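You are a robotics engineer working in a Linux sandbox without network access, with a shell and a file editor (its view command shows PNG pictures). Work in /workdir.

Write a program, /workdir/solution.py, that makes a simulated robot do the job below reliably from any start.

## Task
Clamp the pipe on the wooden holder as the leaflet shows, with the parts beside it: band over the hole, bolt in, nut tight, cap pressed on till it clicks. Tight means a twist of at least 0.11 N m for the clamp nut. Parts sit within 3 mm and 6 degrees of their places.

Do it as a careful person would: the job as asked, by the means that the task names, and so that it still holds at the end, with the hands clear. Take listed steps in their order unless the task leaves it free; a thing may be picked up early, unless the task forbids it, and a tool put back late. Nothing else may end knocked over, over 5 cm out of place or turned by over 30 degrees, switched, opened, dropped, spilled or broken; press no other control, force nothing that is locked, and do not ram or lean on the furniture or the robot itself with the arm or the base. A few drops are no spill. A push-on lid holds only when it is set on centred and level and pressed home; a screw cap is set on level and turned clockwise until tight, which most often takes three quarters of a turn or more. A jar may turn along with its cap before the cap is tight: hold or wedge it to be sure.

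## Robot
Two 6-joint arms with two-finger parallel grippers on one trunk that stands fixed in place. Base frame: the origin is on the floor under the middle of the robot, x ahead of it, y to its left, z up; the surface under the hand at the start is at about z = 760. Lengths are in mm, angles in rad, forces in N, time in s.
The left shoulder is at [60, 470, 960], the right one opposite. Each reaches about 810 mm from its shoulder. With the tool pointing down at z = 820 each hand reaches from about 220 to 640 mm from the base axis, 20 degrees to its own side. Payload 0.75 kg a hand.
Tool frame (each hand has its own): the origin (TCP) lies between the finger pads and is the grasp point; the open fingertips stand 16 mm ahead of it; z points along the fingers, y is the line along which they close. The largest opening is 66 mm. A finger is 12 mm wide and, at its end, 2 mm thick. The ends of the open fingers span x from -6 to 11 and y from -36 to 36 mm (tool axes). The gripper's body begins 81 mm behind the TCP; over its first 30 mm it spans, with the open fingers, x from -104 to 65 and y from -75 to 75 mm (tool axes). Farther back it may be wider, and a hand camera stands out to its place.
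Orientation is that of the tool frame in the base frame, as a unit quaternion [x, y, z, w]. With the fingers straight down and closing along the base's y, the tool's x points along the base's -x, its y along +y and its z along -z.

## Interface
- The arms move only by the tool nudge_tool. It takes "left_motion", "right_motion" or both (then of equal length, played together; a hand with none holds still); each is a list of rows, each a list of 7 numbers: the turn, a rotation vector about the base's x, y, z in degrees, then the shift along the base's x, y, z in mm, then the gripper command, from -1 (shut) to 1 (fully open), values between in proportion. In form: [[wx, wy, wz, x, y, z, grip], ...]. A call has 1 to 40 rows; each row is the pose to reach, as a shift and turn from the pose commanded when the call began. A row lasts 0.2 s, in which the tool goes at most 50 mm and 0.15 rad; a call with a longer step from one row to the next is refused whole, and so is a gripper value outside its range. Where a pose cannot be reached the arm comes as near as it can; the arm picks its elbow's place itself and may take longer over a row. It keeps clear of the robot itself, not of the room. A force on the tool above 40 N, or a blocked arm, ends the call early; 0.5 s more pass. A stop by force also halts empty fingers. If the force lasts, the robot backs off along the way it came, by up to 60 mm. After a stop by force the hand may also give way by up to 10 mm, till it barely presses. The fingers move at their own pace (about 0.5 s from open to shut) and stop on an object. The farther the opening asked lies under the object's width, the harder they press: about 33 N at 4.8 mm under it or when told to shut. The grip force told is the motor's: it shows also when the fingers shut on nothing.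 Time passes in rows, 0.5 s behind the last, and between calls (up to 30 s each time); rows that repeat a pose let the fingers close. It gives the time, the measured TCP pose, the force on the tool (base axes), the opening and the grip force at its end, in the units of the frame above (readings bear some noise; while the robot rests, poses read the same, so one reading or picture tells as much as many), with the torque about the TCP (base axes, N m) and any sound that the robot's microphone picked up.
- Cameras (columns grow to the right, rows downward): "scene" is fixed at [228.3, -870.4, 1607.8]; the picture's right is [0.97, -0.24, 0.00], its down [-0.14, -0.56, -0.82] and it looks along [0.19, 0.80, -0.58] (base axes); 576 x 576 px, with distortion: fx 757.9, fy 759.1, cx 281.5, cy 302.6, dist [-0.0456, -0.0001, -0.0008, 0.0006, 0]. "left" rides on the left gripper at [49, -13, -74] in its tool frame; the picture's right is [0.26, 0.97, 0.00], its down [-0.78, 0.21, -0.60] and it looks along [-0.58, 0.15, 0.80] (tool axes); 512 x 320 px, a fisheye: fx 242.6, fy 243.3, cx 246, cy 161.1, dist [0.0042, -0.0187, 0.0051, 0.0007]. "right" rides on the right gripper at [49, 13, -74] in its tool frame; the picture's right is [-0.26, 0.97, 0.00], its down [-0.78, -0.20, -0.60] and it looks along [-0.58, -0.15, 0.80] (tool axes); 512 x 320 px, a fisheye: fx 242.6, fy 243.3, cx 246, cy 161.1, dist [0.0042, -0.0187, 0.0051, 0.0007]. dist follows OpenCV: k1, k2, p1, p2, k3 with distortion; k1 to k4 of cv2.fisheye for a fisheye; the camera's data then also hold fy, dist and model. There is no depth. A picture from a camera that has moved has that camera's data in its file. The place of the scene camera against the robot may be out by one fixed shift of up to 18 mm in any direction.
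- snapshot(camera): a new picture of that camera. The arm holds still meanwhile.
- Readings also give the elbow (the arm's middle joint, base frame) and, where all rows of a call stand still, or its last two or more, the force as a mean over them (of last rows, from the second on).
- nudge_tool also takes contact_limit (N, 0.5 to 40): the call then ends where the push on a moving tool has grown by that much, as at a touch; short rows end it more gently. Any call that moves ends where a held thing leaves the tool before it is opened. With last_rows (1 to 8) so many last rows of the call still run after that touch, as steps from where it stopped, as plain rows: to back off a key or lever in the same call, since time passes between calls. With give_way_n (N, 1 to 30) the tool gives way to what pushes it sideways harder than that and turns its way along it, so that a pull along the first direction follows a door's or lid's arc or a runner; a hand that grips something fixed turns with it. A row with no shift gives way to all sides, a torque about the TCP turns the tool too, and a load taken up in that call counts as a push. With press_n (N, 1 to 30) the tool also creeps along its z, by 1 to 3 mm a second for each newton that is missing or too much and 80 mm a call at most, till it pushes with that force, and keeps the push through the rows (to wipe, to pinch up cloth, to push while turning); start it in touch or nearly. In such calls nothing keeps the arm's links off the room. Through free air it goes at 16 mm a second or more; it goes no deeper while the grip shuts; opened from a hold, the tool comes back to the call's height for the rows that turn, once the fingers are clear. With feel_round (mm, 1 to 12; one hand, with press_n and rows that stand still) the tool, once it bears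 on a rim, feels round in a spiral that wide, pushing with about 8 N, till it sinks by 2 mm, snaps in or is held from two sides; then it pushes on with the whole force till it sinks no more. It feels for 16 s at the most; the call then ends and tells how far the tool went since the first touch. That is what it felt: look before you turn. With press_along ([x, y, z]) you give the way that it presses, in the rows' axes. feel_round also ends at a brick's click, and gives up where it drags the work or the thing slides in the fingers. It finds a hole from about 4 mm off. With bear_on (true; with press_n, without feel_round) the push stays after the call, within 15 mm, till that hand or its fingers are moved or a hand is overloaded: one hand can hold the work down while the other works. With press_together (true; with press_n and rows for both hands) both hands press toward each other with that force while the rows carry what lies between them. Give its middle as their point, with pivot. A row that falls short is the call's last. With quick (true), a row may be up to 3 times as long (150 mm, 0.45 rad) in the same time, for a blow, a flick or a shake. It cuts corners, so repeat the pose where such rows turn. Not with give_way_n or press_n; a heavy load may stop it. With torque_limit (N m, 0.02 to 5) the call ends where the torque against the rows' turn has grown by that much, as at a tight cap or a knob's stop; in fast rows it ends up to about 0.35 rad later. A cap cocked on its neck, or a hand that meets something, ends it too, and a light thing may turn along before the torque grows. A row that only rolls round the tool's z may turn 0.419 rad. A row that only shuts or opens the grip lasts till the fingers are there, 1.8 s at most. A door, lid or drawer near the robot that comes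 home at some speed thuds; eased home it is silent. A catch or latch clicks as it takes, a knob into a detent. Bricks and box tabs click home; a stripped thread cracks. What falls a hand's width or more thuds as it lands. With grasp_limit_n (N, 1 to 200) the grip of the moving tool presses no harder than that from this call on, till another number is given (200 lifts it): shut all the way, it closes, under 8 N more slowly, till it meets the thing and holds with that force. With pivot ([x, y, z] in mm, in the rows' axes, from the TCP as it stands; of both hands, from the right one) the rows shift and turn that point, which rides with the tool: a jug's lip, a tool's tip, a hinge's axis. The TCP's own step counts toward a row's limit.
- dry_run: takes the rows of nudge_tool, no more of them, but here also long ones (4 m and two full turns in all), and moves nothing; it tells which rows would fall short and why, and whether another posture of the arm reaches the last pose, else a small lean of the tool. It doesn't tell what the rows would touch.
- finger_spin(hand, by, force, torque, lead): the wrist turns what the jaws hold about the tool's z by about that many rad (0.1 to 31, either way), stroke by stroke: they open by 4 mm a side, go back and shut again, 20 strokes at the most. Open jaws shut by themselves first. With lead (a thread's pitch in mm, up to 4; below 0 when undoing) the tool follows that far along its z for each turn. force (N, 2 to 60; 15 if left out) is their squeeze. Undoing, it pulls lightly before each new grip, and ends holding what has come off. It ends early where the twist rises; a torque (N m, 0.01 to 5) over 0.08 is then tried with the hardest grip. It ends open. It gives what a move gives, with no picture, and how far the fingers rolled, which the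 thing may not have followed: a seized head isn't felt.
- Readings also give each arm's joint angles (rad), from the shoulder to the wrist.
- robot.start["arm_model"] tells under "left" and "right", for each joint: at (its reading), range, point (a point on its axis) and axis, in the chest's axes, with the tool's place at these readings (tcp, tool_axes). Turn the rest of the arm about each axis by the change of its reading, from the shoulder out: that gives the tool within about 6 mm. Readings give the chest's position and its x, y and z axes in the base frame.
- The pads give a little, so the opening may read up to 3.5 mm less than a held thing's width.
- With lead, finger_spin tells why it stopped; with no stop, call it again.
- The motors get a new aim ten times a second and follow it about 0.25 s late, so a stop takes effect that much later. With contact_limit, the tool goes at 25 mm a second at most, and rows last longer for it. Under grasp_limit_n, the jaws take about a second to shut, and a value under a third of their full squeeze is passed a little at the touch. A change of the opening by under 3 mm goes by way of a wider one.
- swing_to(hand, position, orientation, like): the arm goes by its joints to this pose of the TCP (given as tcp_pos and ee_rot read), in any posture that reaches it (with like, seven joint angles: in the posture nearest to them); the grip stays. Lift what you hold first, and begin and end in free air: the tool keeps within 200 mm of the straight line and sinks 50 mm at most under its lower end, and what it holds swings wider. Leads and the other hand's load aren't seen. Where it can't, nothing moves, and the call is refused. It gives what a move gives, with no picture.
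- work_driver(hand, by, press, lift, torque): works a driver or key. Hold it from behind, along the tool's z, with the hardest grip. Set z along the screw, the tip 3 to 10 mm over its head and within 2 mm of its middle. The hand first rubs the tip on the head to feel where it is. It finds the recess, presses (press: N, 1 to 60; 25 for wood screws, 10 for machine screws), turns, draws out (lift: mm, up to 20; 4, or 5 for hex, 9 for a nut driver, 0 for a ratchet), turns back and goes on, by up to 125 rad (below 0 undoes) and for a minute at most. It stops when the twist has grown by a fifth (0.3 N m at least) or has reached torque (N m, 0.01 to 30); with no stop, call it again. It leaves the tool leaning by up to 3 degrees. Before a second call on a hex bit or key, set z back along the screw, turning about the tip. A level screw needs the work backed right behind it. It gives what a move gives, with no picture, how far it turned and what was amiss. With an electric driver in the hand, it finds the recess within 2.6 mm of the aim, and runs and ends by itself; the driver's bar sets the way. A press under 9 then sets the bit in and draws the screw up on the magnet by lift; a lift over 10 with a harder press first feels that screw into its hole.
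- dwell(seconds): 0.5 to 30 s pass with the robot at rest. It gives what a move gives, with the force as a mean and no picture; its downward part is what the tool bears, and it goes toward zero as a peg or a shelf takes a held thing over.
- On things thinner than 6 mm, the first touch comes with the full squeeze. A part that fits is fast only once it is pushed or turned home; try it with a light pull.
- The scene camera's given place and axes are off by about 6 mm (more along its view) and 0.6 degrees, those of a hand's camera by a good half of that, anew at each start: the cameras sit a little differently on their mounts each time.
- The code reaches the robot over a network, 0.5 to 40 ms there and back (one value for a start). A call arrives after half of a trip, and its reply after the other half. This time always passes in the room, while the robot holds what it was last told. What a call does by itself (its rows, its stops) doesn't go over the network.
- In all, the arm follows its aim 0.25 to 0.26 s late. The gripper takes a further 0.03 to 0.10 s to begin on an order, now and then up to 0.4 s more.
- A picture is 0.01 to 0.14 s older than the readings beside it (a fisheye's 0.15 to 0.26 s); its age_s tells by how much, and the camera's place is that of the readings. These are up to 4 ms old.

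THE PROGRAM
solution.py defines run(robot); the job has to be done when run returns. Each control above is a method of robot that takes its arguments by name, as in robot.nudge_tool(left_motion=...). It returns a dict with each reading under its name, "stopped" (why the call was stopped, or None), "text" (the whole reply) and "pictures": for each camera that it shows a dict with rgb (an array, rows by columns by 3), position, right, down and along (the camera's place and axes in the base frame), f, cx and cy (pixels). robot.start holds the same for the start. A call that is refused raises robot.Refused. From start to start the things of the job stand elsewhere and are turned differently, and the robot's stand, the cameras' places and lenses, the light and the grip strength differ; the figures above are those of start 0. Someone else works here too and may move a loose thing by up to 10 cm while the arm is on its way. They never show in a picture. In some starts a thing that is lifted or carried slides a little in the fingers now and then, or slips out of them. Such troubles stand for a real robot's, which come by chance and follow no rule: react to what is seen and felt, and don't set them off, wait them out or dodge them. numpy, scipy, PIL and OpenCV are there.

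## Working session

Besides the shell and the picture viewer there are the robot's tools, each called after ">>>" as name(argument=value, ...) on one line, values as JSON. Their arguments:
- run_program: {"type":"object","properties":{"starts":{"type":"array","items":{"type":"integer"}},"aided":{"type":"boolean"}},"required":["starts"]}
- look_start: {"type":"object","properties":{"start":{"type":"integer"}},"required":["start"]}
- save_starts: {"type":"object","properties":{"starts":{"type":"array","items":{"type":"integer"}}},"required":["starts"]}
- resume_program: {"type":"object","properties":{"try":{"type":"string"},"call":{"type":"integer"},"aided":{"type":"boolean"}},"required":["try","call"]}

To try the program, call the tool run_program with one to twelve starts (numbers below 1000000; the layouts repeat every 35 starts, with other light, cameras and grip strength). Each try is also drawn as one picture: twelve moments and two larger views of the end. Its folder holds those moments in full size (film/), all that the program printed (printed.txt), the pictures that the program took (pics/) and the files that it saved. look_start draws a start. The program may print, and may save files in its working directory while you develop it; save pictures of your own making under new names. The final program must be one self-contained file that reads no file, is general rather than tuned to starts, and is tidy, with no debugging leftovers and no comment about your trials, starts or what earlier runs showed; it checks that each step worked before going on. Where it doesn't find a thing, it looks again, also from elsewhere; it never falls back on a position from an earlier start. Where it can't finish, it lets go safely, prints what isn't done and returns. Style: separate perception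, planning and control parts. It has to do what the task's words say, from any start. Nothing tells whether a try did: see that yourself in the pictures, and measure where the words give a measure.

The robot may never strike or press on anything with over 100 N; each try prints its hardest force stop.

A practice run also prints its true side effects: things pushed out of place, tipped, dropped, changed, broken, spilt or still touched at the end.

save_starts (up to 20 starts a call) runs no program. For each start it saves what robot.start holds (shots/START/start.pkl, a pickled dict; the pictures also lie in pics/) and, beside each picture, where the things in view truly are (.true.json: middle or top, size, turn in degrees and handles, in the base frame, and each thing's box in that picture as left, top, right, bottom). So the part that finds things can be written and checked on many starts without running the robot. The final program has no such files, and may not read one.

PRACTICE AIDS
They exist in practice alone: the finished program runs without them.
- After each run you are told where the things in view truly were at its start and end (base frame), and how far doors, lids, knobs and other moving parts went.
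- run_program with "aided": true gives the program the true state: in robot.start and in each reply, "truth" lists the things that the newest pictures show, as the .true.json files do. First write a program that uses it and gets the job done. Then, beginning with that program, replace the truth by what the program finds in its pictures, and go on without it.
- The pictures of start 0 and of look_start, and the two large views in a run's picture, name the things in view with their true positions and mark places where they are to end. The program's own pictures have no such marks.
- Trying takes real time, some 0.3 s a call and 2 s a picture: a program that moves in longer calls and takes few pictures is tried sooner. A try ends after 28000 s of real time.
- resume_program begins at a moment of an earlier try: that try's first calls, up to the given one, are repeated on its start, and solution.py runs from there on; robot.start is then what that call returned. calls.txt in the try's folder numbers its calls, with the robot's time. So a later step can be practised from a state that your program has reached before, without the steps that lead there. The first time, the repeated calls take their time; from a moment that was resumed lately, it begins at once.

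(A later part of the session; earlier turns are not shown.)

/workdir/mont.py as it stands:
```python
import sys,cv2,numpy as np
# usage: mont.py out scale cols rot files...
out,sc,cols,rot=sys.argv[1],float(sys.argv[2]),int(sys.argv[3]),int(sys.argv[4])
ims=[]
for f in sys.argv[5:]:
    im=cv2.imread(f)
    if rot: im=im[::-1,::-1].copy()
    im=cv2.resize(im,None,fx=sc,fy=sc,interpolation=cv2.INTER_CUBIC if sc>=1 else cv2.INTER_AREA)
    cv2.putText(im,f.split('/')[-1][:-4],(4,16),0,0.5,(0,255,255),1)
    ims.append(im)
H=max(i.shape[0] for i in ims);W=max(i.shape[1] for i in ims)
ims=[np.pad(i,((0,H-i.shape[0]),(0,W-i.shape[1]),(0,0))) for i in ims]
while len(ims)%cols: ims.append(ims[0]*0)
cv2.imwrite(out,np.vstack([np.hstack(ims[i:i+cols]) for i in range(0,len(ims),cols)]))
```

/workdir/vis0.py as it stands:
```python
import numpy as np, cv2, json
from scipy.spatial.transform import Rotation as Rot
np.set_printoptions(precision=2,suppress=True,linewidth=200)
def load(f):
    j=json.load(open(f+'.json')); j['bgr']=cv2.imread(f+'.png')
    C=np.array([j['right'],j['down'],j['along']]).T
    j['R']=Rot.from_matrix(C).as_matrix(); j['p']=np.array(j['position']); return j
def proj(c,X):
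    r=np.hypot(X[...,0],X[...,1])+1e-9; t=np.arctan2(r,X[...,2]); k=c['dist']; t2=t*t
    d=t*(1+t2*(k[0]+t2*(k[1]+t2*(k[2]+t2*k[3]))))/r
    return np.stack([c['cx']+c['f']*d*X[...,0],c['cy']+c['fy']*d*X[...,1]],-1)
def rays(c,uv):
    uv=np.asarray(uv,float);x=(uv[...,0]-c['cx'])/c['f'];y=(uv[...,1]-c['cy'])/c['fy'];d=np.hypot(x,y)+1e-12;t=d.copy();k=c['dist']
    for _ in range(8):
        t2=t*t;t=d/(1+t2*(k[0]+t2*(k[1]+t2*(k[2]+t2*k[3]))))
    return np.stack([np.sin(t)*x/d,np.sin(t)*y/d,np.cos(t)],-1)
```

>>> run_program(starts=[0,1,2,3,4,5,6,7,8,9,10,11], aided=true)

```text
start 0: the program ran to its end; ended at 12 s after 10 calls; force stops 0; side effects: none; picture: runs/006_start0/film.png
truly, at the start (base frame, mm): steel band clamp middle [640.0, -91.0, 773.0], turned -96.0 degrees; short carriage bolt middle [359.0, 30.0, 775.0], turned -17.0 degrees; clamp nut middle [435.0, 17.0, 764.0], turned 83.0 degrees; white end cap middle [399.0, -59.0, 773.0], turned -124.0 degrees; tall socket middle [406.0, 157.0, 792.0], turned -107.0 degrees
truly, at the end (base frame, mm): steel band clamp middle [640.0, -91.0, 773.0], turned -96.0 degrees; short carriage bolt middle [359.0, 30.0, 775.0], turned -17.0 degrees; clamp nut middle [435.0, 17.0, 764.0], turned 83.0 degrees; white end cap middle [399.0, -59.0, 773.0], turned -124.0 degrees; tall socket middle [406.0, 157.0, 792.0], turned -107.0 degrees; clamp leaflet middle [693.0, 138.0, 854.0], turned -77.0 degrees; spare repair clamp sprung half middle [426.0, -581.0, 990.0], turned to 16.4 degrees (shut 0.0, open 60.0); spare repair clamp middle [420.0, -582.0, 965.0], turned -80.0 degrees; steel parts dish middle [620.0, -590.0, 981.0], turned -90.0 degrees
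truly, parts that move: spare repair clamp sprung half turns from 0 (shut) to 60 (open) degrees: 16.4 at the start, 16.4 to 16.4 on the way, 16.4 at the end

start 1: the program ran to its end; ended at 12 s after 10 calls; force stops 0; side effects: none; picture: runs/006_start1/film.png
truly, at the start (base frame, mm): steel band clamp middle [538.0, -51.0, 773.0], turned -117.0 degrees; short carriage bolt middle [448.0, -21.0, 775.0], turned 52.0 degrees; clamp nut middle [425.0, 73.0, 764.0], turned -29.0 degrees; white end cap middle [518.0, -222.0, 773.0], turned -159.0 degrees; tall socket middle [441.0, 191.0, 792.0], turned -64.0 degrees; clamp leaflet middle [683.0, 225.0, 854.0], turned -94.0 degrees; spare repair clamp sprung half middle [426.0, -581.0, 990.0], turned to 16.4 degrees (shut 0.0, open 60.0)
truly, at the end (base frame, mm): steel band clamp middle [538.0, -51.0, 773.0], turned -117.0 degrees; short carriage bolt middle [448.0, -21.0, 775.0], turned 52.0 degrees; clamp nut middle [425.0, 73.0, 764.0], turned -29.0 degrees; white end cap middle [518.0, -222.0, 773.0], turned -159.0 degrees; tall socket middle [441.0, 191.0, 792.0], turned -64.0 degrees; spare repair clamp sprung half middle [426.0, -581.0, 990.0], turned to 16.4 degrees (shut 0.0, open 60.0); clamp leaflet middle [683.0, 225.0, 854.0], turned -94.0 degrees; spare repair clamp middle [420.0, -582.0, 965.0], turned -80.0 degrees; carriage bolt middle [389.0, -697.0, 968.0], turned 120.0 degrees; steel parts dish middle [620.0, -590.0, 981.0], turned -90.0 degrees
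truly, parts that move: spare repair clamp sprung half turns from 0 (shut) to 60 (open) degrees: 16.4 at the start, 16.4 to 16.4 on the way, 16.4 at the end

start 2: the program ran to its end; ended at 13 s after 10 calls; force stops 0; side effects: none; picture: runs/006_start2/film.png
truly, at the start (base frame, mm): steel band clamp middle [517.0, -202.0, 773.0], turned -128.0 degrees; short carriage bolt middle [435.0, -69.0, 775.0], turned 64.0 degrees; clamp nut middle [357.0, -28.0, 764.0], turned -120.0 degrees; white end cap middle [369.0, -178.0, 773.0], turned -124.0 degrees; tall socket middle [382.0, 36.0, 792.0], turned -97.0 degrees; clamp leaflet middle [676.0, 50.0, 854.0], turned -99.0 degrees; spare repair clamp sprung half middle [426.0, -681.0, 990.0], turned to 16.4 degrees (shut 0.0, open 60.0); spare repair clamp middle [420.0, -682.0, 965.0], turned -80.0 degrees
truly, at the end (base frame, mm): steel band clamp middle [517.0, -202.0, 773.0], turned -128.0 degrees; short carriage bolt middle [435.0, -69.0, 775.0], turned 64.0 degrees; clamp nut middle [357.0, -28.0, 764.0], turned -120.0 degrees; white end cap middle [369.0, -178.0, 773.0], turned -124.0 degrees; tall socket middle [382.0, 36.0, 792.0], turned -97.0 degrees; clamp leaflet middle [676.0, 50.0, 854.0], turned -99.0 degrees; spare repair clamp sprung half middle [426.0, -681.0, 990.0], turned to 16.4 degrees (shut 0.0, open 60.0); spare repair clamp middle [420.0, -682.0, 965.0], turned -80.0 degrees
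truly, parts that move: spare repair clamp sprung half turns from 0 (shut) to 60 (open) degrees: 16.4 at the start, 16.4 to 16.4 on the way, 16.4 at the end

start 3: the program ran to its end; ended at 12 s after 10 calls; force stops 0; side effects: none; picture: runs/006_start3/film.png
truly, at the start (base frame, mm): steel band clamp middle [550.0, -48.0, 773.0], turned -96.0 degrees; short carriage bolt middle [443.0, -62.0, 775.0], turned 81.0 degrees; clamp nut middle [437.0, 184.0, 764.0], turned -159.0 degrees; white end cap middle [498.0, -138.0, 773.0], turned 119.0 degrees; tall socket middle [373.0, 174.0, 792.0], turned -74.0 degrees; clamp leaflet middle [707.0, 116.0, 854.0], turned -80.0 degrees; spare repair clamp sprung half middle [426.0, -581.0, 990.0], turned to 16.4 degrees (shut 0.0, open 60.0); spare repair clamp middle [420.0, -582.0, 965.0], turned -80.0 degrees
truly, at the end (base frame, mm): steel band clamp middle [550.0, -48.0, 773.0], turned -96.0 degrees; short carriage bolt middle [443.0, -62.0, 775.0], turned 81.0 degrees; clamp nut middle [437.0, 184.0, 764.0], turned -159.0 degrees; white end cap middle [498.0, -138.0, 773.0], turned 119.0 degrees; tall socket middle [373.0, 174.0, 792.0], turned -74.0 degrees; clamp leaflet middle [707.0, 116.0, 854.0], turned -80.0 degrees; spare repair clamp sprung half middle [426.0, -581.0, 990.0], turned to 16.4 degrees (shut 0.0, open 60.0); spare repair clamp middle [420.0, -582.0, 965.0], turned -80.0 degrees; steel parts dish middle [620.0, -590.0, 981.0], turned -90.0 degrees; small 7/16 inch socket middle [500.0, -730.0, 974.0], turned -90.0 degrees
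truly, parts that move: spare repair clamp sprung half turns from 0 (shut) to 60 (open) degrees: 16.4 at the start, 16.4 to 16.4 on the way, 16.4 at the end

start 4: the program ran to its end; ended at 14 s after 10 calls; force stops 0; side effects: none; picture: runs/006_start4/film.png
truly, at the start (base frame, mm): steel band clamp middle [592.0, -29.0, 773.0], turned -84.0 degrees; short carriage bolt middle [436.0, 192.0, 775.0], turned 98.0 degrees; clamp nut middle [488.0, 263.0, 764.0], turned 39.0 degrees; white end cap middle [515.0, -24.0, 773.0], turned 130.0 degrees; 3/8 inch hex nut middle [438.0, -594.0, 968.0], turned 120.0 degrees; carriage bolt middle [440.0, -597.0, 968.0], turned 120.0 degrees; small 7/16 inch socket middle [550.0, -630.0, 974.0], turned -90.0 degrees; sanding block middle [430.0, -810.0, 975.0], turned -82.0 degrees; large 3/4 inch socket middle [550.0, -690.0, 974.0], turned -50.0 degrees; spare repair clamp sprung half middle [476.0, -481.0, 990.0], turned to 16.4 degrees (shut 0.0, open 60.0); top tool cabinet drawer middle [456.0, -720.0, 872.0], slid to 0.0 (shut 0.0, open 375.0); tall socket middle [449.0, 315.0, 792.0], turned -108.0 degrees; marker pen middle [420.0, -950.0, 969.0], turned -20.0 degrees; torch middle [580.0, -880.0, 982.0], turned -105.0 degrees; steel parts dish middle [670.0, -490.0, 981.0], turned -90.0 degrees; wire brush middle [710.0, -750.0, 980.0], turned -87.0 degrees
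truly, at the end (base frame, mm): steel band clamp middle [592.0, -29.0, 773.0], turned -84.0 degrees; short carriage bolt middle [436.0, 192.0, 775.0], turned 98.0 degrees; clamp nut middle [488.0, 263.0, 764.0], turned 39.0 degrees; white end cap middle [515.0, -24.0, 773.0], turned 130.0 degrees; spare repair clamp sprung half middle [476.0, -481.0, 990.0], turned to 16.4 degrees (shut 0.0, open 60.0); spare repair clamp middle [470.0, -482.0, 965.0], turned -80.0 degrees; carriage bolt middle [440.0, -597.0, 968.0], turned 120.0 degrees; clamp leaflet middle [727.0, 206.0, 854.0], turned -87.0 degrees; tall socket middle [449.0, 315.0, 792.0], turned -108.0 degrees; steel parts dish middle [670.0, -490.0, 981.0], turned -90.0 degrees; top tool cabinet drawer middle [456.0, -720.0, 872.0], slid to 0.0 (shut 0.0, open 375.0)
truly, parts that move: spare repair clamp sprung half turns from 0 (shut) to 60 (open) degrees: 16.4 at the start, 16.4 to 16.4 on the way, 16.4 at the end; top tool cabinet drawer slides from 0 (shut) to 375 (open) mm: 0 at the start, 0 to 0 on the way, 0 at the end

start 5: the program ran to its end; ended at 13 s after 10 calls; force stops 0; side effects: none; picture: runs/006_start5/film.png
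truly, at the start (base frame, mm): steel band clamp middle [486.0, -145.0, 773.0], turned -110.0 degrees; short carriage bolt middle [389.0, -84.0, 775.0], turned 154.0 degrees; clamp nut middle [299.0, -135.0, 764.0], turned -53.0 degrees; white end cap middle [417.0, -271.0, 773.0], turned 161.0 degrees; tall socket middle [385.0, -18.0, 792.0], turned -80.0 degrees; clamp leaflet middle [633.0, -19.0, 854.0], turned -91.0 degrees
truly, at the end (base frame, mm): steel band clamp middle [486.0, -145.0, 773.0], turned -110.0 degrees; short carriage bolt middle [389.0, -84.0, 775.0], turned 154.0 degrees; clamp nut middle [299.0, -135.0, 764.0], turned -53.0 degrees; white end cap middle [417.0, -271.0, 773.0], turned 161.0 degrees; clamp leaflet middle [633.0, -19.0, 854.0], turned -91.0 degrees; tall socket middle [385.0, -18.0, 792.0], turned -80.0 degrees; spare repair clamp sprung half middle [376.0, -681.0, 990.0], turned to 16.4 degrees (shut 0.0, open 60.0); spare repair clamp middle [370.0, -682.0, 965.0], turned -80.0 degrees; red supply valve lever middle [934.0, -10.0, 891.0], turned to 0.0 degrees (shut 0.0, open 90.0)
truly, parts that move: red supply valve lever turns from 0 (shut) to 90 (open) degrees: 0 at the start, 0 to 0 on the way, 0 at the end; blue bleed cock turns from 0 (shut) to 90 (open) degrees: 0 at the start, 0 to 0 on the way, 0 at the end; spare repair clamp sprung half turns from 0 (shut) to 60 (open) degrees: 16.4 at the start, 16.4 to 16.4 on the way, 16.4 at the end

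start 6: the program ran to its end; ended at 13 s after 10 calls; force stops 0; side effects: none; picture: runs/006_start6/film.png
truly, at the start (base frame, mm): steel band clamp middle [569.0, -204.0, 773.0], turned -89.0 degrees; short carriage bolt middle [396.0, -206.0, 775.0], turned 85.0 degrees; clamp nut middle [393.0, 32.0, 764.0], turned -132.0 degrees; white end cap middle [474.0, -239.0, 773.0], turned 20.0 degrees; tall socket middle [356.0, -14.0, 792.0], turned -106.0 degrees; clamp leaflet middle [614.0, 88.0, 854.0], turned -81.0 degrees
truly, at the end (base frame, mm): steel band clamp middle [569.0, -204.0, 773.0], turned -89.0 degrees; short carriage bolt middle [396.0, -206.0, 775.0], turned 85.0 degrees; clamp nut middle [393.0, 32.0, 764.0], turned -132.0 degrees; white end cap middle [474.0, -239.0, 773.0], turned 20.0 degrees; clamp leaflet middle [614.0, 88.0, 854.0], turned -81.0 degrees; tall socket middle [356.0, -14.0, 792.0], turned -106.0 degrees; spare repair clamp sprung half middle [376.0, -731.0, 990.0], turned to 16.4 degrees (shut 0.0, open 60.0); spare repair clamp middle [370.0, -732.0, 965.0], turned -80.0 degrees
truly, parts that move: red supply valve lever turns from 0 (shut) to 90 (open) degrees: 0 at the start, 0 to 0 on the way, 0 at the end; blue bleed cock turns from 0 (shut) to 90 (open) degrees: 0 at the start, 0 to 0 on the way, 0 at the end; spare repair clamp sprung half turns from 0 (shut) to 60 (open) degrees: 16.4 at the start, 16.4 to 16.4 on the way, 16.4 at the end

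start 7: the program ran to its end; ended at 13 s after 10 calls; force stops 0; side effects: none; picture: runs/006_start7/film.png
truly, at the start (base frame, mm): steel band clamp middle [573.0, -161.0, 773.0], turned -100.0 degrees; short carriage bolt middle [350.0, -61.0, 775.0], turned -99.0 degrees; clamp nut middle [375.0, 74.0, 764.0], turned 118.0 degrees; white end cap middle [389.0, -252.0, 773.0], turned 98.0 degrees; tall socket middle [358.0, 144.0, 792.0], turned -120.0 degrees; clamp leaflet middle [605.0, 150.0, 854.0], turned -94.0 degrees
truly, at the end (base frame, mm): steel band clamp middle [573.0, -161.0, 773.0], turned -100.0 degrees; short carriage bolt middle [350.0, -61.0, 775.0], turned -99.0 degrees; clamp nut middle [375.0, 74.0, 764.0], turned 118.0 degrees; white end cap middle [389.0, -252.0, 773.0], turned 98.0 degrees; clamp leaflet middle [605.0, 150.0, 854.0], turned -94.0 degrees; tall socket middle [358.0, 144.0, 792.0], turned -120.0 degrees; spare repair clamp sprung half middle [376.0, -681.0, 990.0], turned to 16.4 degrees (shut 0.0, open 60.0); spare repair clamp middle [370.0, -682.0, 965.0], turned -80.0 degrees; red supply valve lever middle [934.0, -10.0, 891.0], turned to 0.0 degrees (shut 0.0, open 90.0)
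truly, parts that move: red supply valve lever turns from 0 (shut) to 90 (open) degrees: 0 at the start, 0 to 0 on the way, 0 at the end; blue bleed cock turns from 0 (shut) to 90 (open) degrees: 0 at the start, 0 to 0 on the way, 0 at the end; spare repair clamp sprung half turns from 0 (shut) to 60 (open) degrees: 16.4 at the start, 16.4 to 16.4 on the way, 16.4 at the end

start 8: the program ran to its end; ended at 13 s after 10 calls; force stops 0; side effects: none; picture: runs/006_start8/film.png
truly, at the start (base frame, mm): steel band clamp middle [570.0, -87.0, 773.0], turned -78.0 degrees; short carriage bolt middle [374.0, 14.0, 775.0], turned 40.0 degrees; clamp nut middle [429.0, -68.0, 764.0], turned 140.0 degrees; white end cap middle [483.0, -275.0, 773.0], turned -179.0 degrees; tall socket middle [299.0, 93.0, 792.0], turned -64.0 degrees; clamp leaflet middle [635.0, 149.0, 854.0], turned -70.0 degrees; spare repair clamp sprung half middle [376.0, -631.0, 990.0], turned to 16.4 degrees (shut 0.0, open 60.0); spare repair clamp middle [370.0, -632.0, 965.0], turned -80.0 degrees
truly, at the end (base frame, mm): steel band clamp middle [570.0, -87.0, 773.0], turned -78.0 degrees; short carriage bolt middle [374.0, 14.0, 775.0], turned 40.0 degrees; clamp nut middle [429.0, -68.0, 764.0], turned 140.0 degrees; white end cap middle [483.0, -275.0, 773.0], turned -179.0 degrees; clamp leaflet middle [635.0, 149.0, 854.0], turned -70.0 degrees; tall socket middle [299.0, 93.0, 792.0], turned -64.0 degrees; spare repair clamp sprung half middle [376.0, -631.0, 990.0], turned to 16.4 degrees (shut 0.0, open 60.0); spare repair clamp middle [370.0, -632.0, 965.0], turned -80.0 degrees; steel parts dish middle [570.0, -640.0, 981.0], turned -90.0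 degrees; carriage bolt middle [339.0, -747.0, 968.0], turned 120.0 degrees; red supply valve lever middle [934.0, 40.0, 891.0], turned to 0.0 degrees (shut 0.0, open 90.0); hose quick connector middle [904.0, 125.0, 777.0], turned -11.0 degrees
truly, parts that move: spare repair clamp sprung half turns from 0 (shut) to 60 (open) degrees: 16.4 at the start, 16.4 to 16.4 on the way, 16.4 at the end; blue bleed cock turns from 0 (shut) to 90 (open) degrees: 0 at the start, 0 to 0 on the way, 0 at the end; red supply valve lever turns from 0 (shut) to 90 (open) degrees: 0 at the start, 0 to 0 on the way, 0 at the end

start 9: the program ran to its end; ended at 13 s after 10 calls; force stops 0; side effects: none; picture: runs/006_start9/film.png
truly, at the start (base frame, mm): steel band clamp middle [552.0, -46.0, 773.0], turned -70.0 degrees; short carriage bolt middle [446.0, -15.0, 775.0], turned 129.0 degrees; clamp nut middle [431.0, 134.0, 764.0], turned 159.0 degrees; white end cap middle [480.0, -223.0, 773.0], turned 1.0 degrees; tall socket middle [445.0, 232.0, 792.0], turned -117.0 degrees; clamp leaflet middle [675.0, 219.0, 854.0], turned -68.0 degrees; spare repair clamp sprung half middle [426.0, -581.0, 990.0], turned to 16.4 degrees (shut 0.0, open 60.0); spare repair clamp middle [420.0, -582.0, 965.0], turned -80.0 degrees
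truly, at the end (base frame, mm): steel band clamp middle [552.0, -46.0, 773.0], turned -70.0 degrees; short carriage bolt middle [446.0, -15.0, 775.0], turned 129.0 degrees; clamp nut middle [431.0, 134.0, 764.0], turned 159.0 degrees; white end cap middle [480.0, -223.0, 773.0], turned 1.0 degrees; tall socket middle [445.0, 232.0, 792.0], turned -117.0 degrees; clamp leaflet middle [675.0, 219.0, 854.0], turned -68.0 degrees; spare repair clamp sprung half middle [426.0, -581.0, 990.0], turned to 16.4 degrees (shut 0.0, open 60.0); spare repair clamp middle [420.0, -582.0, 965.0], turned -80.0 degrees; carriage bolt middle [389.0, -697.0, 968.0], turned 120.0 degrees; steel parts dish middle [620.0, -590.0, 981.0], turned -90.0 degrees
truly, parts that move: spare repair clamp sprung half turns from 0 (shut) to 60 (open) degrees: 16.4 at the start, 16.4 to 16.4 on the way, 16.4 at the end

start 10: the program ran to its end; ended at 12 s after 10 calls; force stops 0; side effects: none; picture: runs/006_start10/film.png
truly, at the start (base frame, mm): steel band clamp middle [555.0, -91.0, 773.0], turned -89.0 degrees; short carriage bolt middle [358.0, 3.0, 775.0], turned 172.0 degrees; clamp nut middle [397.0, -84.0, 764.0], turned 75.0 degrees; white end cap middle [485.0, -202.0, 773.0], turned 112.0 degrees; tall socket middle [378.0, 130.0, 792.0], turned -122.0 degrees; clamp leaflet middle [699.0, 145.0, 854.0], turned -72.0 degrees; spare repair clamp sprung half middle [426.0, -581.0, 990.0], turned to 16.4 degrees (shut 0.0, open 60.0); spare repair clamp middle [420.0, -582.0, 965.0], turned -80.0 degrees
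truly, at the end (base frame, mm): steel band clamp middle [555.0, -91.0, 773.0], turned -89.0 degrees; short carriage bolt middle [358.0, 3.0, 775.0], turned 172.0 degrees; clamp nut middle [397.0, -84.0, 764.0], turned 75.0 degrees; white end cap middle [485.0, -202.0, 773.0], turned 112.0 degrees; tall socket middle [378.0, 130.0, 792.0], turned -122.0 degrees; clamp leaflet middle [699.0, 145.0, 854.0], turned -72.0 degrees; spare repair clamp sprung half middle [426.0, -581.0, 990.0], turned to 16.4 degrees (shut 0.0, open 60.0); spare repair clamp middle [420.0, -582.0, 965.0], turned -80.0 degrees; steel parts dish middle [620.0, -590.0, 981.0], turned -90.0 degrees; small 7/16 inch socket middle [500.0, -730.0, 974.0], turned -90.0 degrees
truly, parts that move: spare repair clamp sprung half turns from 0 (shut) to 60 (open) degrees: 16.4 at the start, 16.4 to 16.4 on the way, 16.4 at the end

start 11: the program ran to its end; ended at 12 s after 10 calls; force stops 0; side effects: none; picture: runs/006_start11/film.png
truly, at the start (base frame, mm): steel band clamp middle [471.0, 38.0, 773.0], turned -128.0 degrees; short carriage bolt middle [358.0, 150.0, 775.0], turned -4.0 degrees; clamp nut middle [429.0, 122.0, 764.0], turned 89.0 degrees; white end cap middle [368.0, -101.0, 773.0], turned -91.0 degrees; tall socket middle [444.0, 256.0, 792.0], turned -112.0 degrees; clamp leaflet middle [679.0, 332.0, 854.0], turned -91.0 degrees
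truly, at the end (base frame, mm): steel band clamp middle [471.0, 38.0, 773.0], turned -128.0 degrees; short carriage bolt middle [358.0, 150.0, 775.0], turned -4.0 degrees; clamp nut middle [429.0, 122.0, 764.0], turned 89.0 degrees; white end cap middle [368.0, -101.0, 773.0], turned -91.0 degrees; spare repair clamp sprung half middle [426.0, -481.0, 990.0], turned to 16.4 degrees (shut 0.0, open 60.0); spare repair clamp middle [420.0, -482.0, 965.0], turned -80.0 degrees; tall socket middle [444.0, 256.0, 792.0], turned -112.0 degrees; clamp leaflet middle [679.0, 332.0, 854.0], turned -91.0 degrees; steel parts dish middle [620.0, -490.0, 981.0], turned -90.0 degrees; small 7/16 inch socket middle [500.0, -630.0, 974.0], turned -90.0 degrees; large 3/4 inch socket middle [500.0, -690.0, 974.0], turned -50.0 degrees; top tool cabinet drawer middle [406.0, -720.0, 872.0], slid to 0.0 (shut 0.0, open 375.0); green water hose middle [884.0, -68.0, 785.0]
truly, parts that move: spare repair clamp sprung half turns from 0 (shut) to 60 (open) degrees: 16.4 at the start, 16.4 to 16.4 on the way, 16.4 at the end; top tool cabinet drawer slides from 0 (shut) to 375 (open) mm: 0 at the start, 0 to 0 on the way, 0 at the end
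```

```bash
cd /workdir; ls runs; ls -la --time-style=full-iso runs/*/film.png | tail -12 | awk '{print $7}' | cut -c1-8 | tr '\n' ' '
```

```text
003_start0
004_start0
005_start0
006_start0
006_start1
006_start10
006_start11
006_start2
006_start3
006_start4
006_start5
006_start6
006_start7
006_start8
006_start9
00:00:00 00:00:00 00:00:00 00:00:00 00:00:00 00:00:00 00:00:00 00:00:00 00:00:00 00:00:00 00:00:00 00:00:00 
```

```bash
cd /workdir
ls runs/006_start2/pics | grep png | tr '\n' ' '; python3 mont.py tmp/a.png 0.9 4 1 $(for s in 2 4 5 8 11; do ls runs/006_start$s/pics/*.png | grep -v 000_; done)
```

```text
000_left.png 000_right.png 000_scene.png 003_right.png 006_right.png 009_left.png 012_left.png 
```

View /workdir/tmp/a.png

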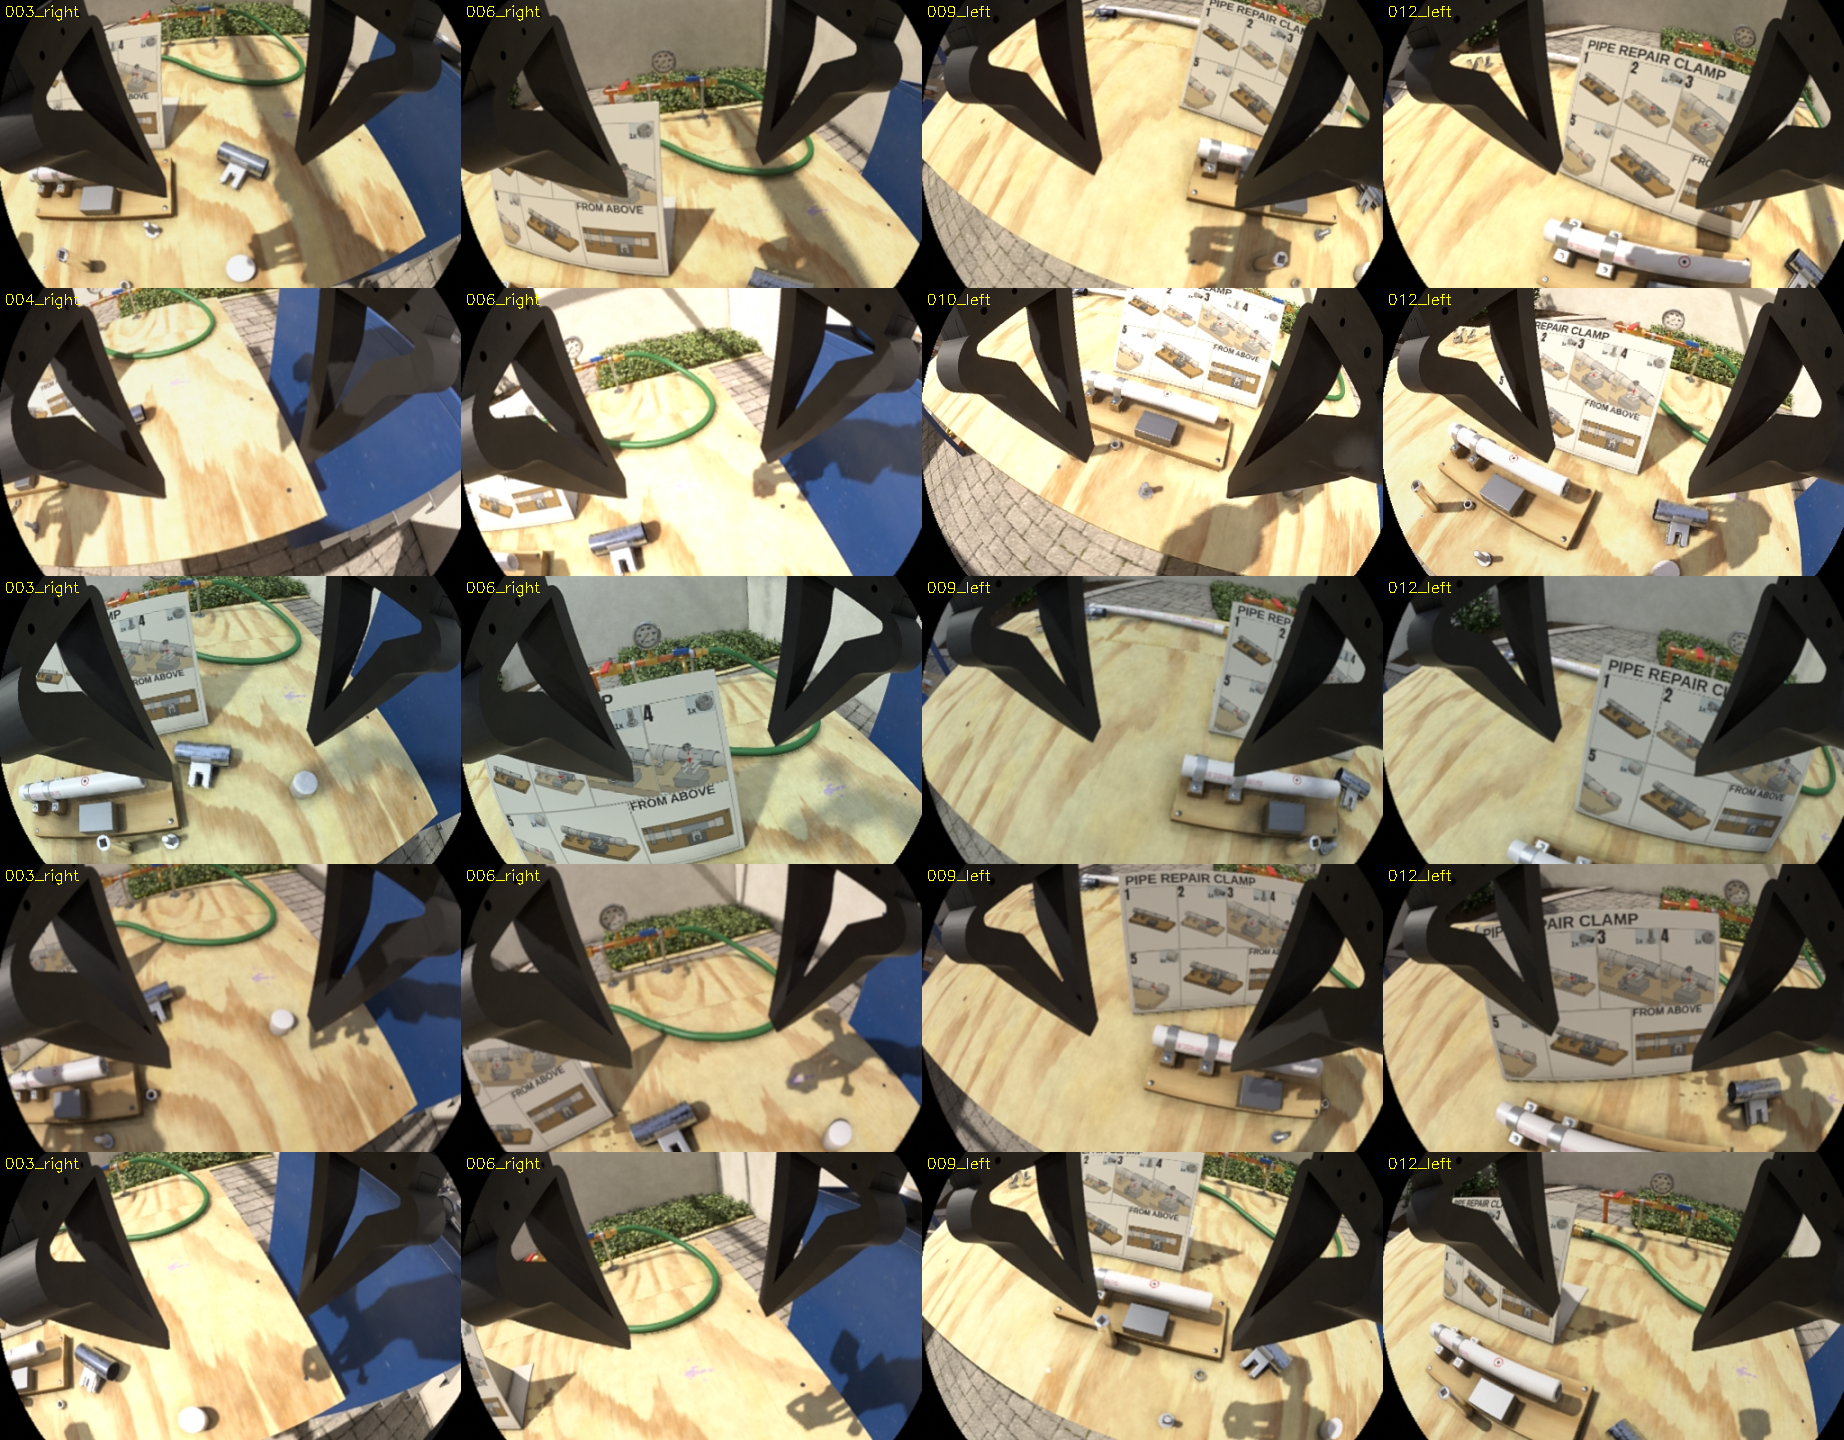

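```bash
cd /workdir; python3 - <<'EOF'
import cv2,numpy as np
P='runs/005_start0/pics/'
out=[]
for f in ['030_right','043_right']:
    im=cv2.imread(P+f+'.png').astype(float)
    im=(255*(im/255)**0.5).astype(np.uint8)
    im=cv2.resize(im,None,fx=3,fy=3,interpolation=cv2.INTER_CUBIC)
    for x in range(0,512,20):
        cv2.putText(im,str(x),(x*3-10,12),0,0.4,(0,0,255),1)
        for y in range(0,320,20): cv2.circle(im,(x*3+1,y*3+1),1,(0,0,255),-1)
    for y in range(0,320,20): cv2.putText(im,str(y),(0,y*3+5),0,0.4,(0,0,255),1)
    out.append(im[:20]);out.append(im[210:])
cv2.imwrite('tmp/a.png',np.vstack(out))
EOF
```

```text
(no output)
```

View /workdir/tmp/a.png

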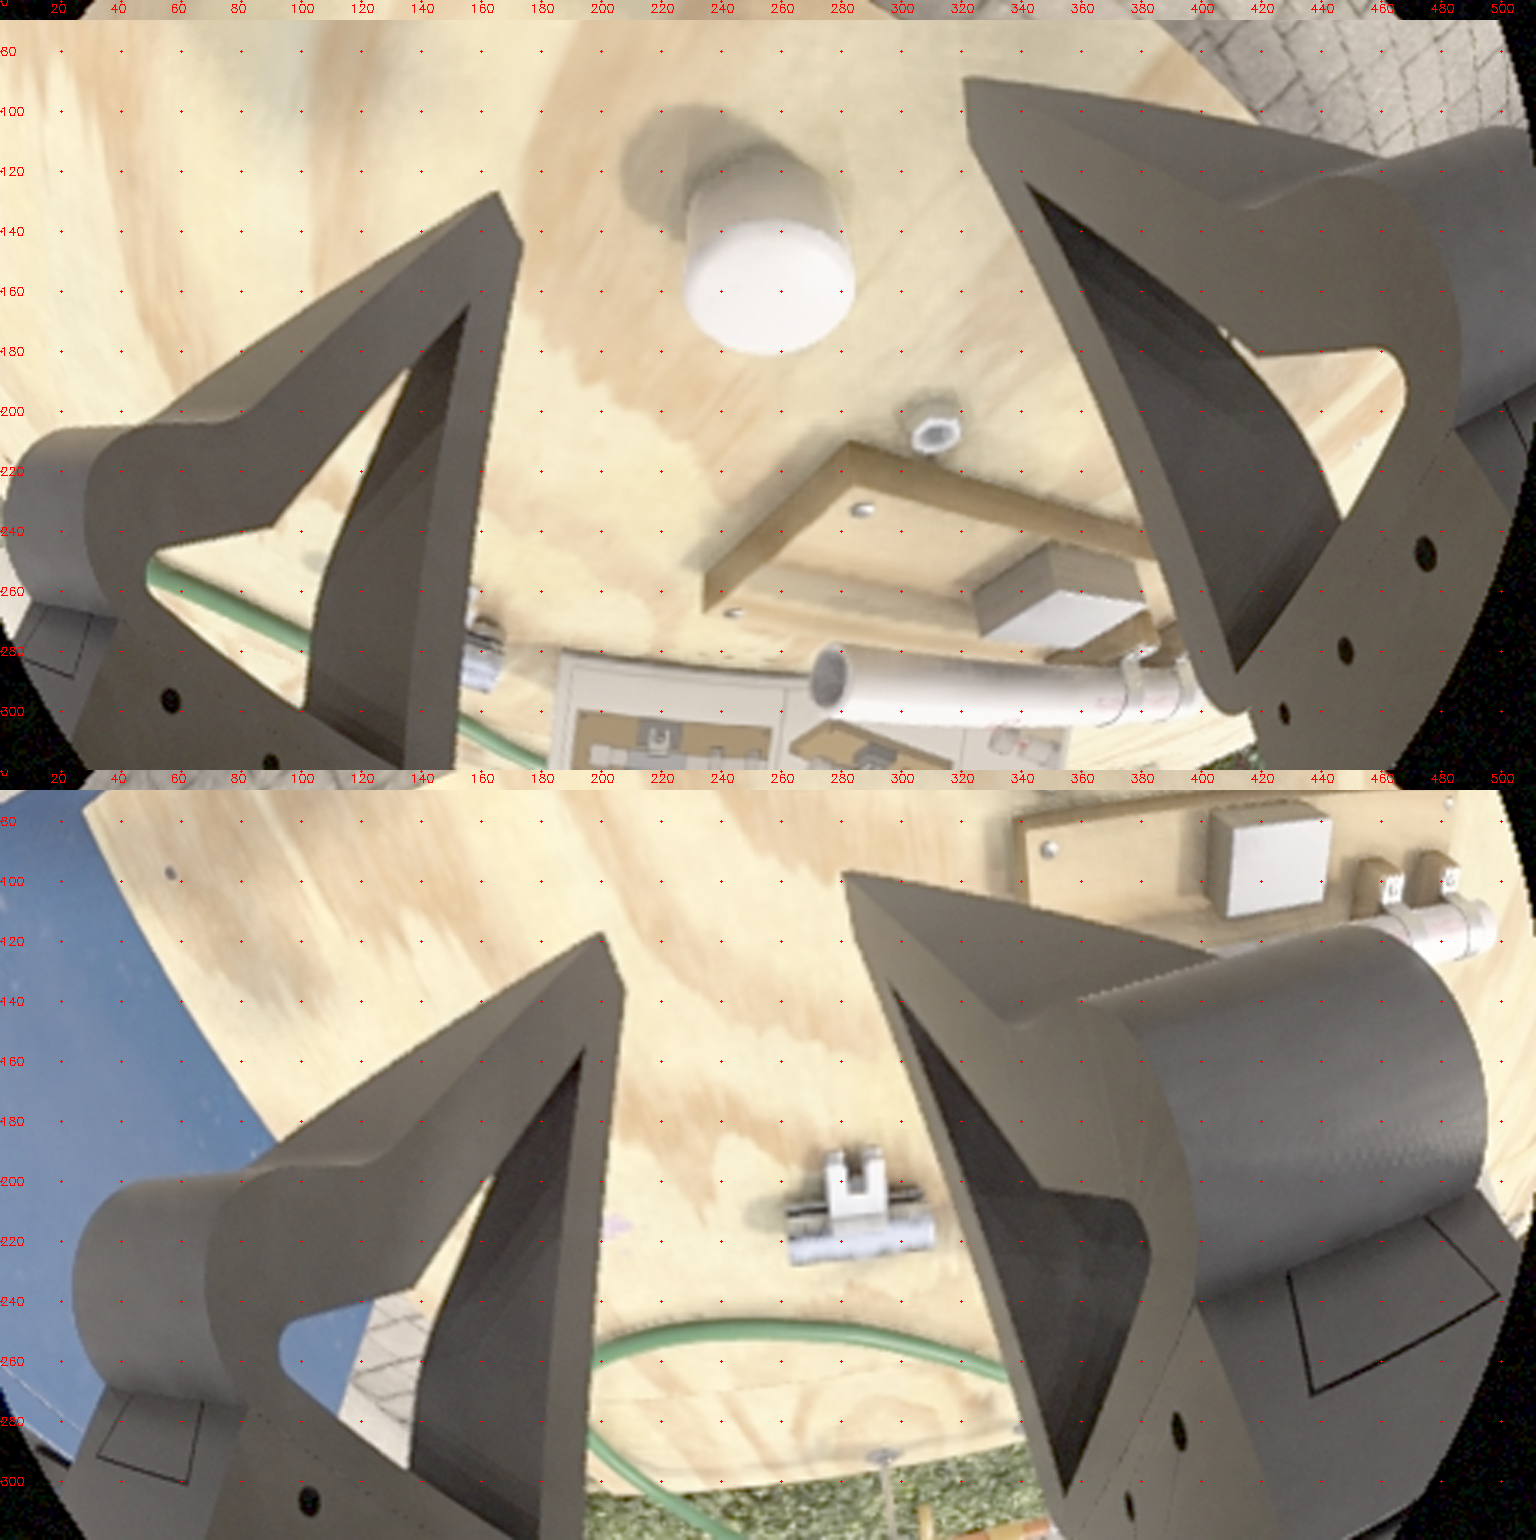

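```bash
cd /workdir; cat > tmp/f.py <<'EOF'
import sys; sys.path.insert(0,'/workdir')
from vis0 import *
c=load('runs/005_start0/pics/030_right')
sg=-1
cp=np.array([48.4,-13*sg,-73.6]);al=np.array([-0.577,0.153*sg,0.8023]);rt=np.array([0.256*sg,0.9667,0]);C=Rot.from_matrix(np.array([rt,np.cross(al,rt),al]).T).as_matrix()
def bp(uv,y): d=C@rays(c,uv);return cp+d*(y-cp[1])/d[1]
def tri(u1,u2,dy):
    d1=C@rays(c,u1);d2=C@rays(c,u2);t=np.linalg.lstsq(np.array([d1,-d2]).T,np.array([0,dy,0.]),rcond=None)[0];return cp+d1*t[0], np.linalg.norm(d1*t[0]-d2*t[1]-[0,dy,0])
for n,u in dict(A=(165.5,126.5),B=(173.8,144),back=(151,319),kink=(80,202),apex=(155,164)).items(): print('L',n,bp(u,-33))
for n,u in dict(A=(320.5,89),B=(322.5,111),back=(402,294),kink=(415,133),apex=(341,123)).items(): print('R',n,bp(u,33))
print('tri LA',tri((165.5,126.5),(200,116.5),-16.6),'LB',tri((173.8,144),(207.7,135),-16.6),'Lapex',tri((155,164),(195,154),-16.6),'Lkink',tri((80,202),(125,193),-16.6),'Lscrew',tri((56.7,296.5),(103.3,306.5),-16.6))
print('tri RA',tri((320.5,89),(280.5,97),16.6),'Rapex',tri((341,123),(296,131),16.6),'Rkink',tri((415,133),(337,149),16.6),'Rscrew',tri((474.5,247.5),(392.7,283),16.6),'holeB',tri((412,287),(354.7,304),16.6))
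EOF
python3 tmp/f.py
```

```text
L A [ 10.93 -33.    15.94]
L B [  1.64 -33.    15.83]
L back [-14.25 -33.   -55.29]
L kink [ 24.23 -33.   -42.12]
L apex [  6.7  -33.    -5.39]
R A [11.94 33.   13.25]
R B [ 1.68 33.   14.47]
R back [ -3.08  33.   -59.87]
R kink [ 28.6   33.   -47.97]
R apex [  9.34  33.   -10.08]
tri LA (array([ 10.51, -33.52,  16.95]), np.float64(0.0741131600499709)) LB (array([  1.58, -33.06,  15.94]), np.float64(0.13480423177298526)) Lapex (array([  6.69, -33.01,  -5.38]), np.float64(0.13543771157202836)) Lkink (array([ 21.01, -39.12, -37.94]), np.float64(0.06102559877989702)) Lscrew (array([ 15.05, -39.66, -62.77]), np.float64(0.0745925562515358))
tri RA (array([10.54, 33.77, 16.58]), np.float64(0.08151733087145004)) Rapex (array([ 3.63, 35.92, -0.8 ]), np.float64(0.4710151519914979)) Rkink (array([ 22.38,  39.28, -39.93]), np.float64(0.21552894554542315)) Rscrew (array([ 13.99,  42.13, -62.27]), np.float64(0.015723064242215822)) holeB (array([-15.31,  41.18, -55.7 ]), np.float64(0.3920057246422118))
```

```bash
cd /workdir
cat > tmp/f2.py <<'EOF'
import sys,os; sys.path.insert(0,'/workdir')
from vis0 import *
rows=[]
for side,pts in [('right',[(165.5,126.5),(320.5,89)]),('left',[(326.5,126.5),(171.5,89)])]:
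  row=[]
  for s in range(16):
    c=load(f'shots/{s}/pics/000_{side}')
    row.append(np.vstack([cv2.resize(c['bgr'][int(v)-16:int(v)+24,int(u)-20:int(u)+20],None,fx=2.5,fy=2.5) for u,v in pts]))
  rows.append(np.hstack(row))
cv2.imwrite('tmp/a.png',np.vstack(rows))
EOF
python3 tmp/f2.py
```

```text
(no output)
```

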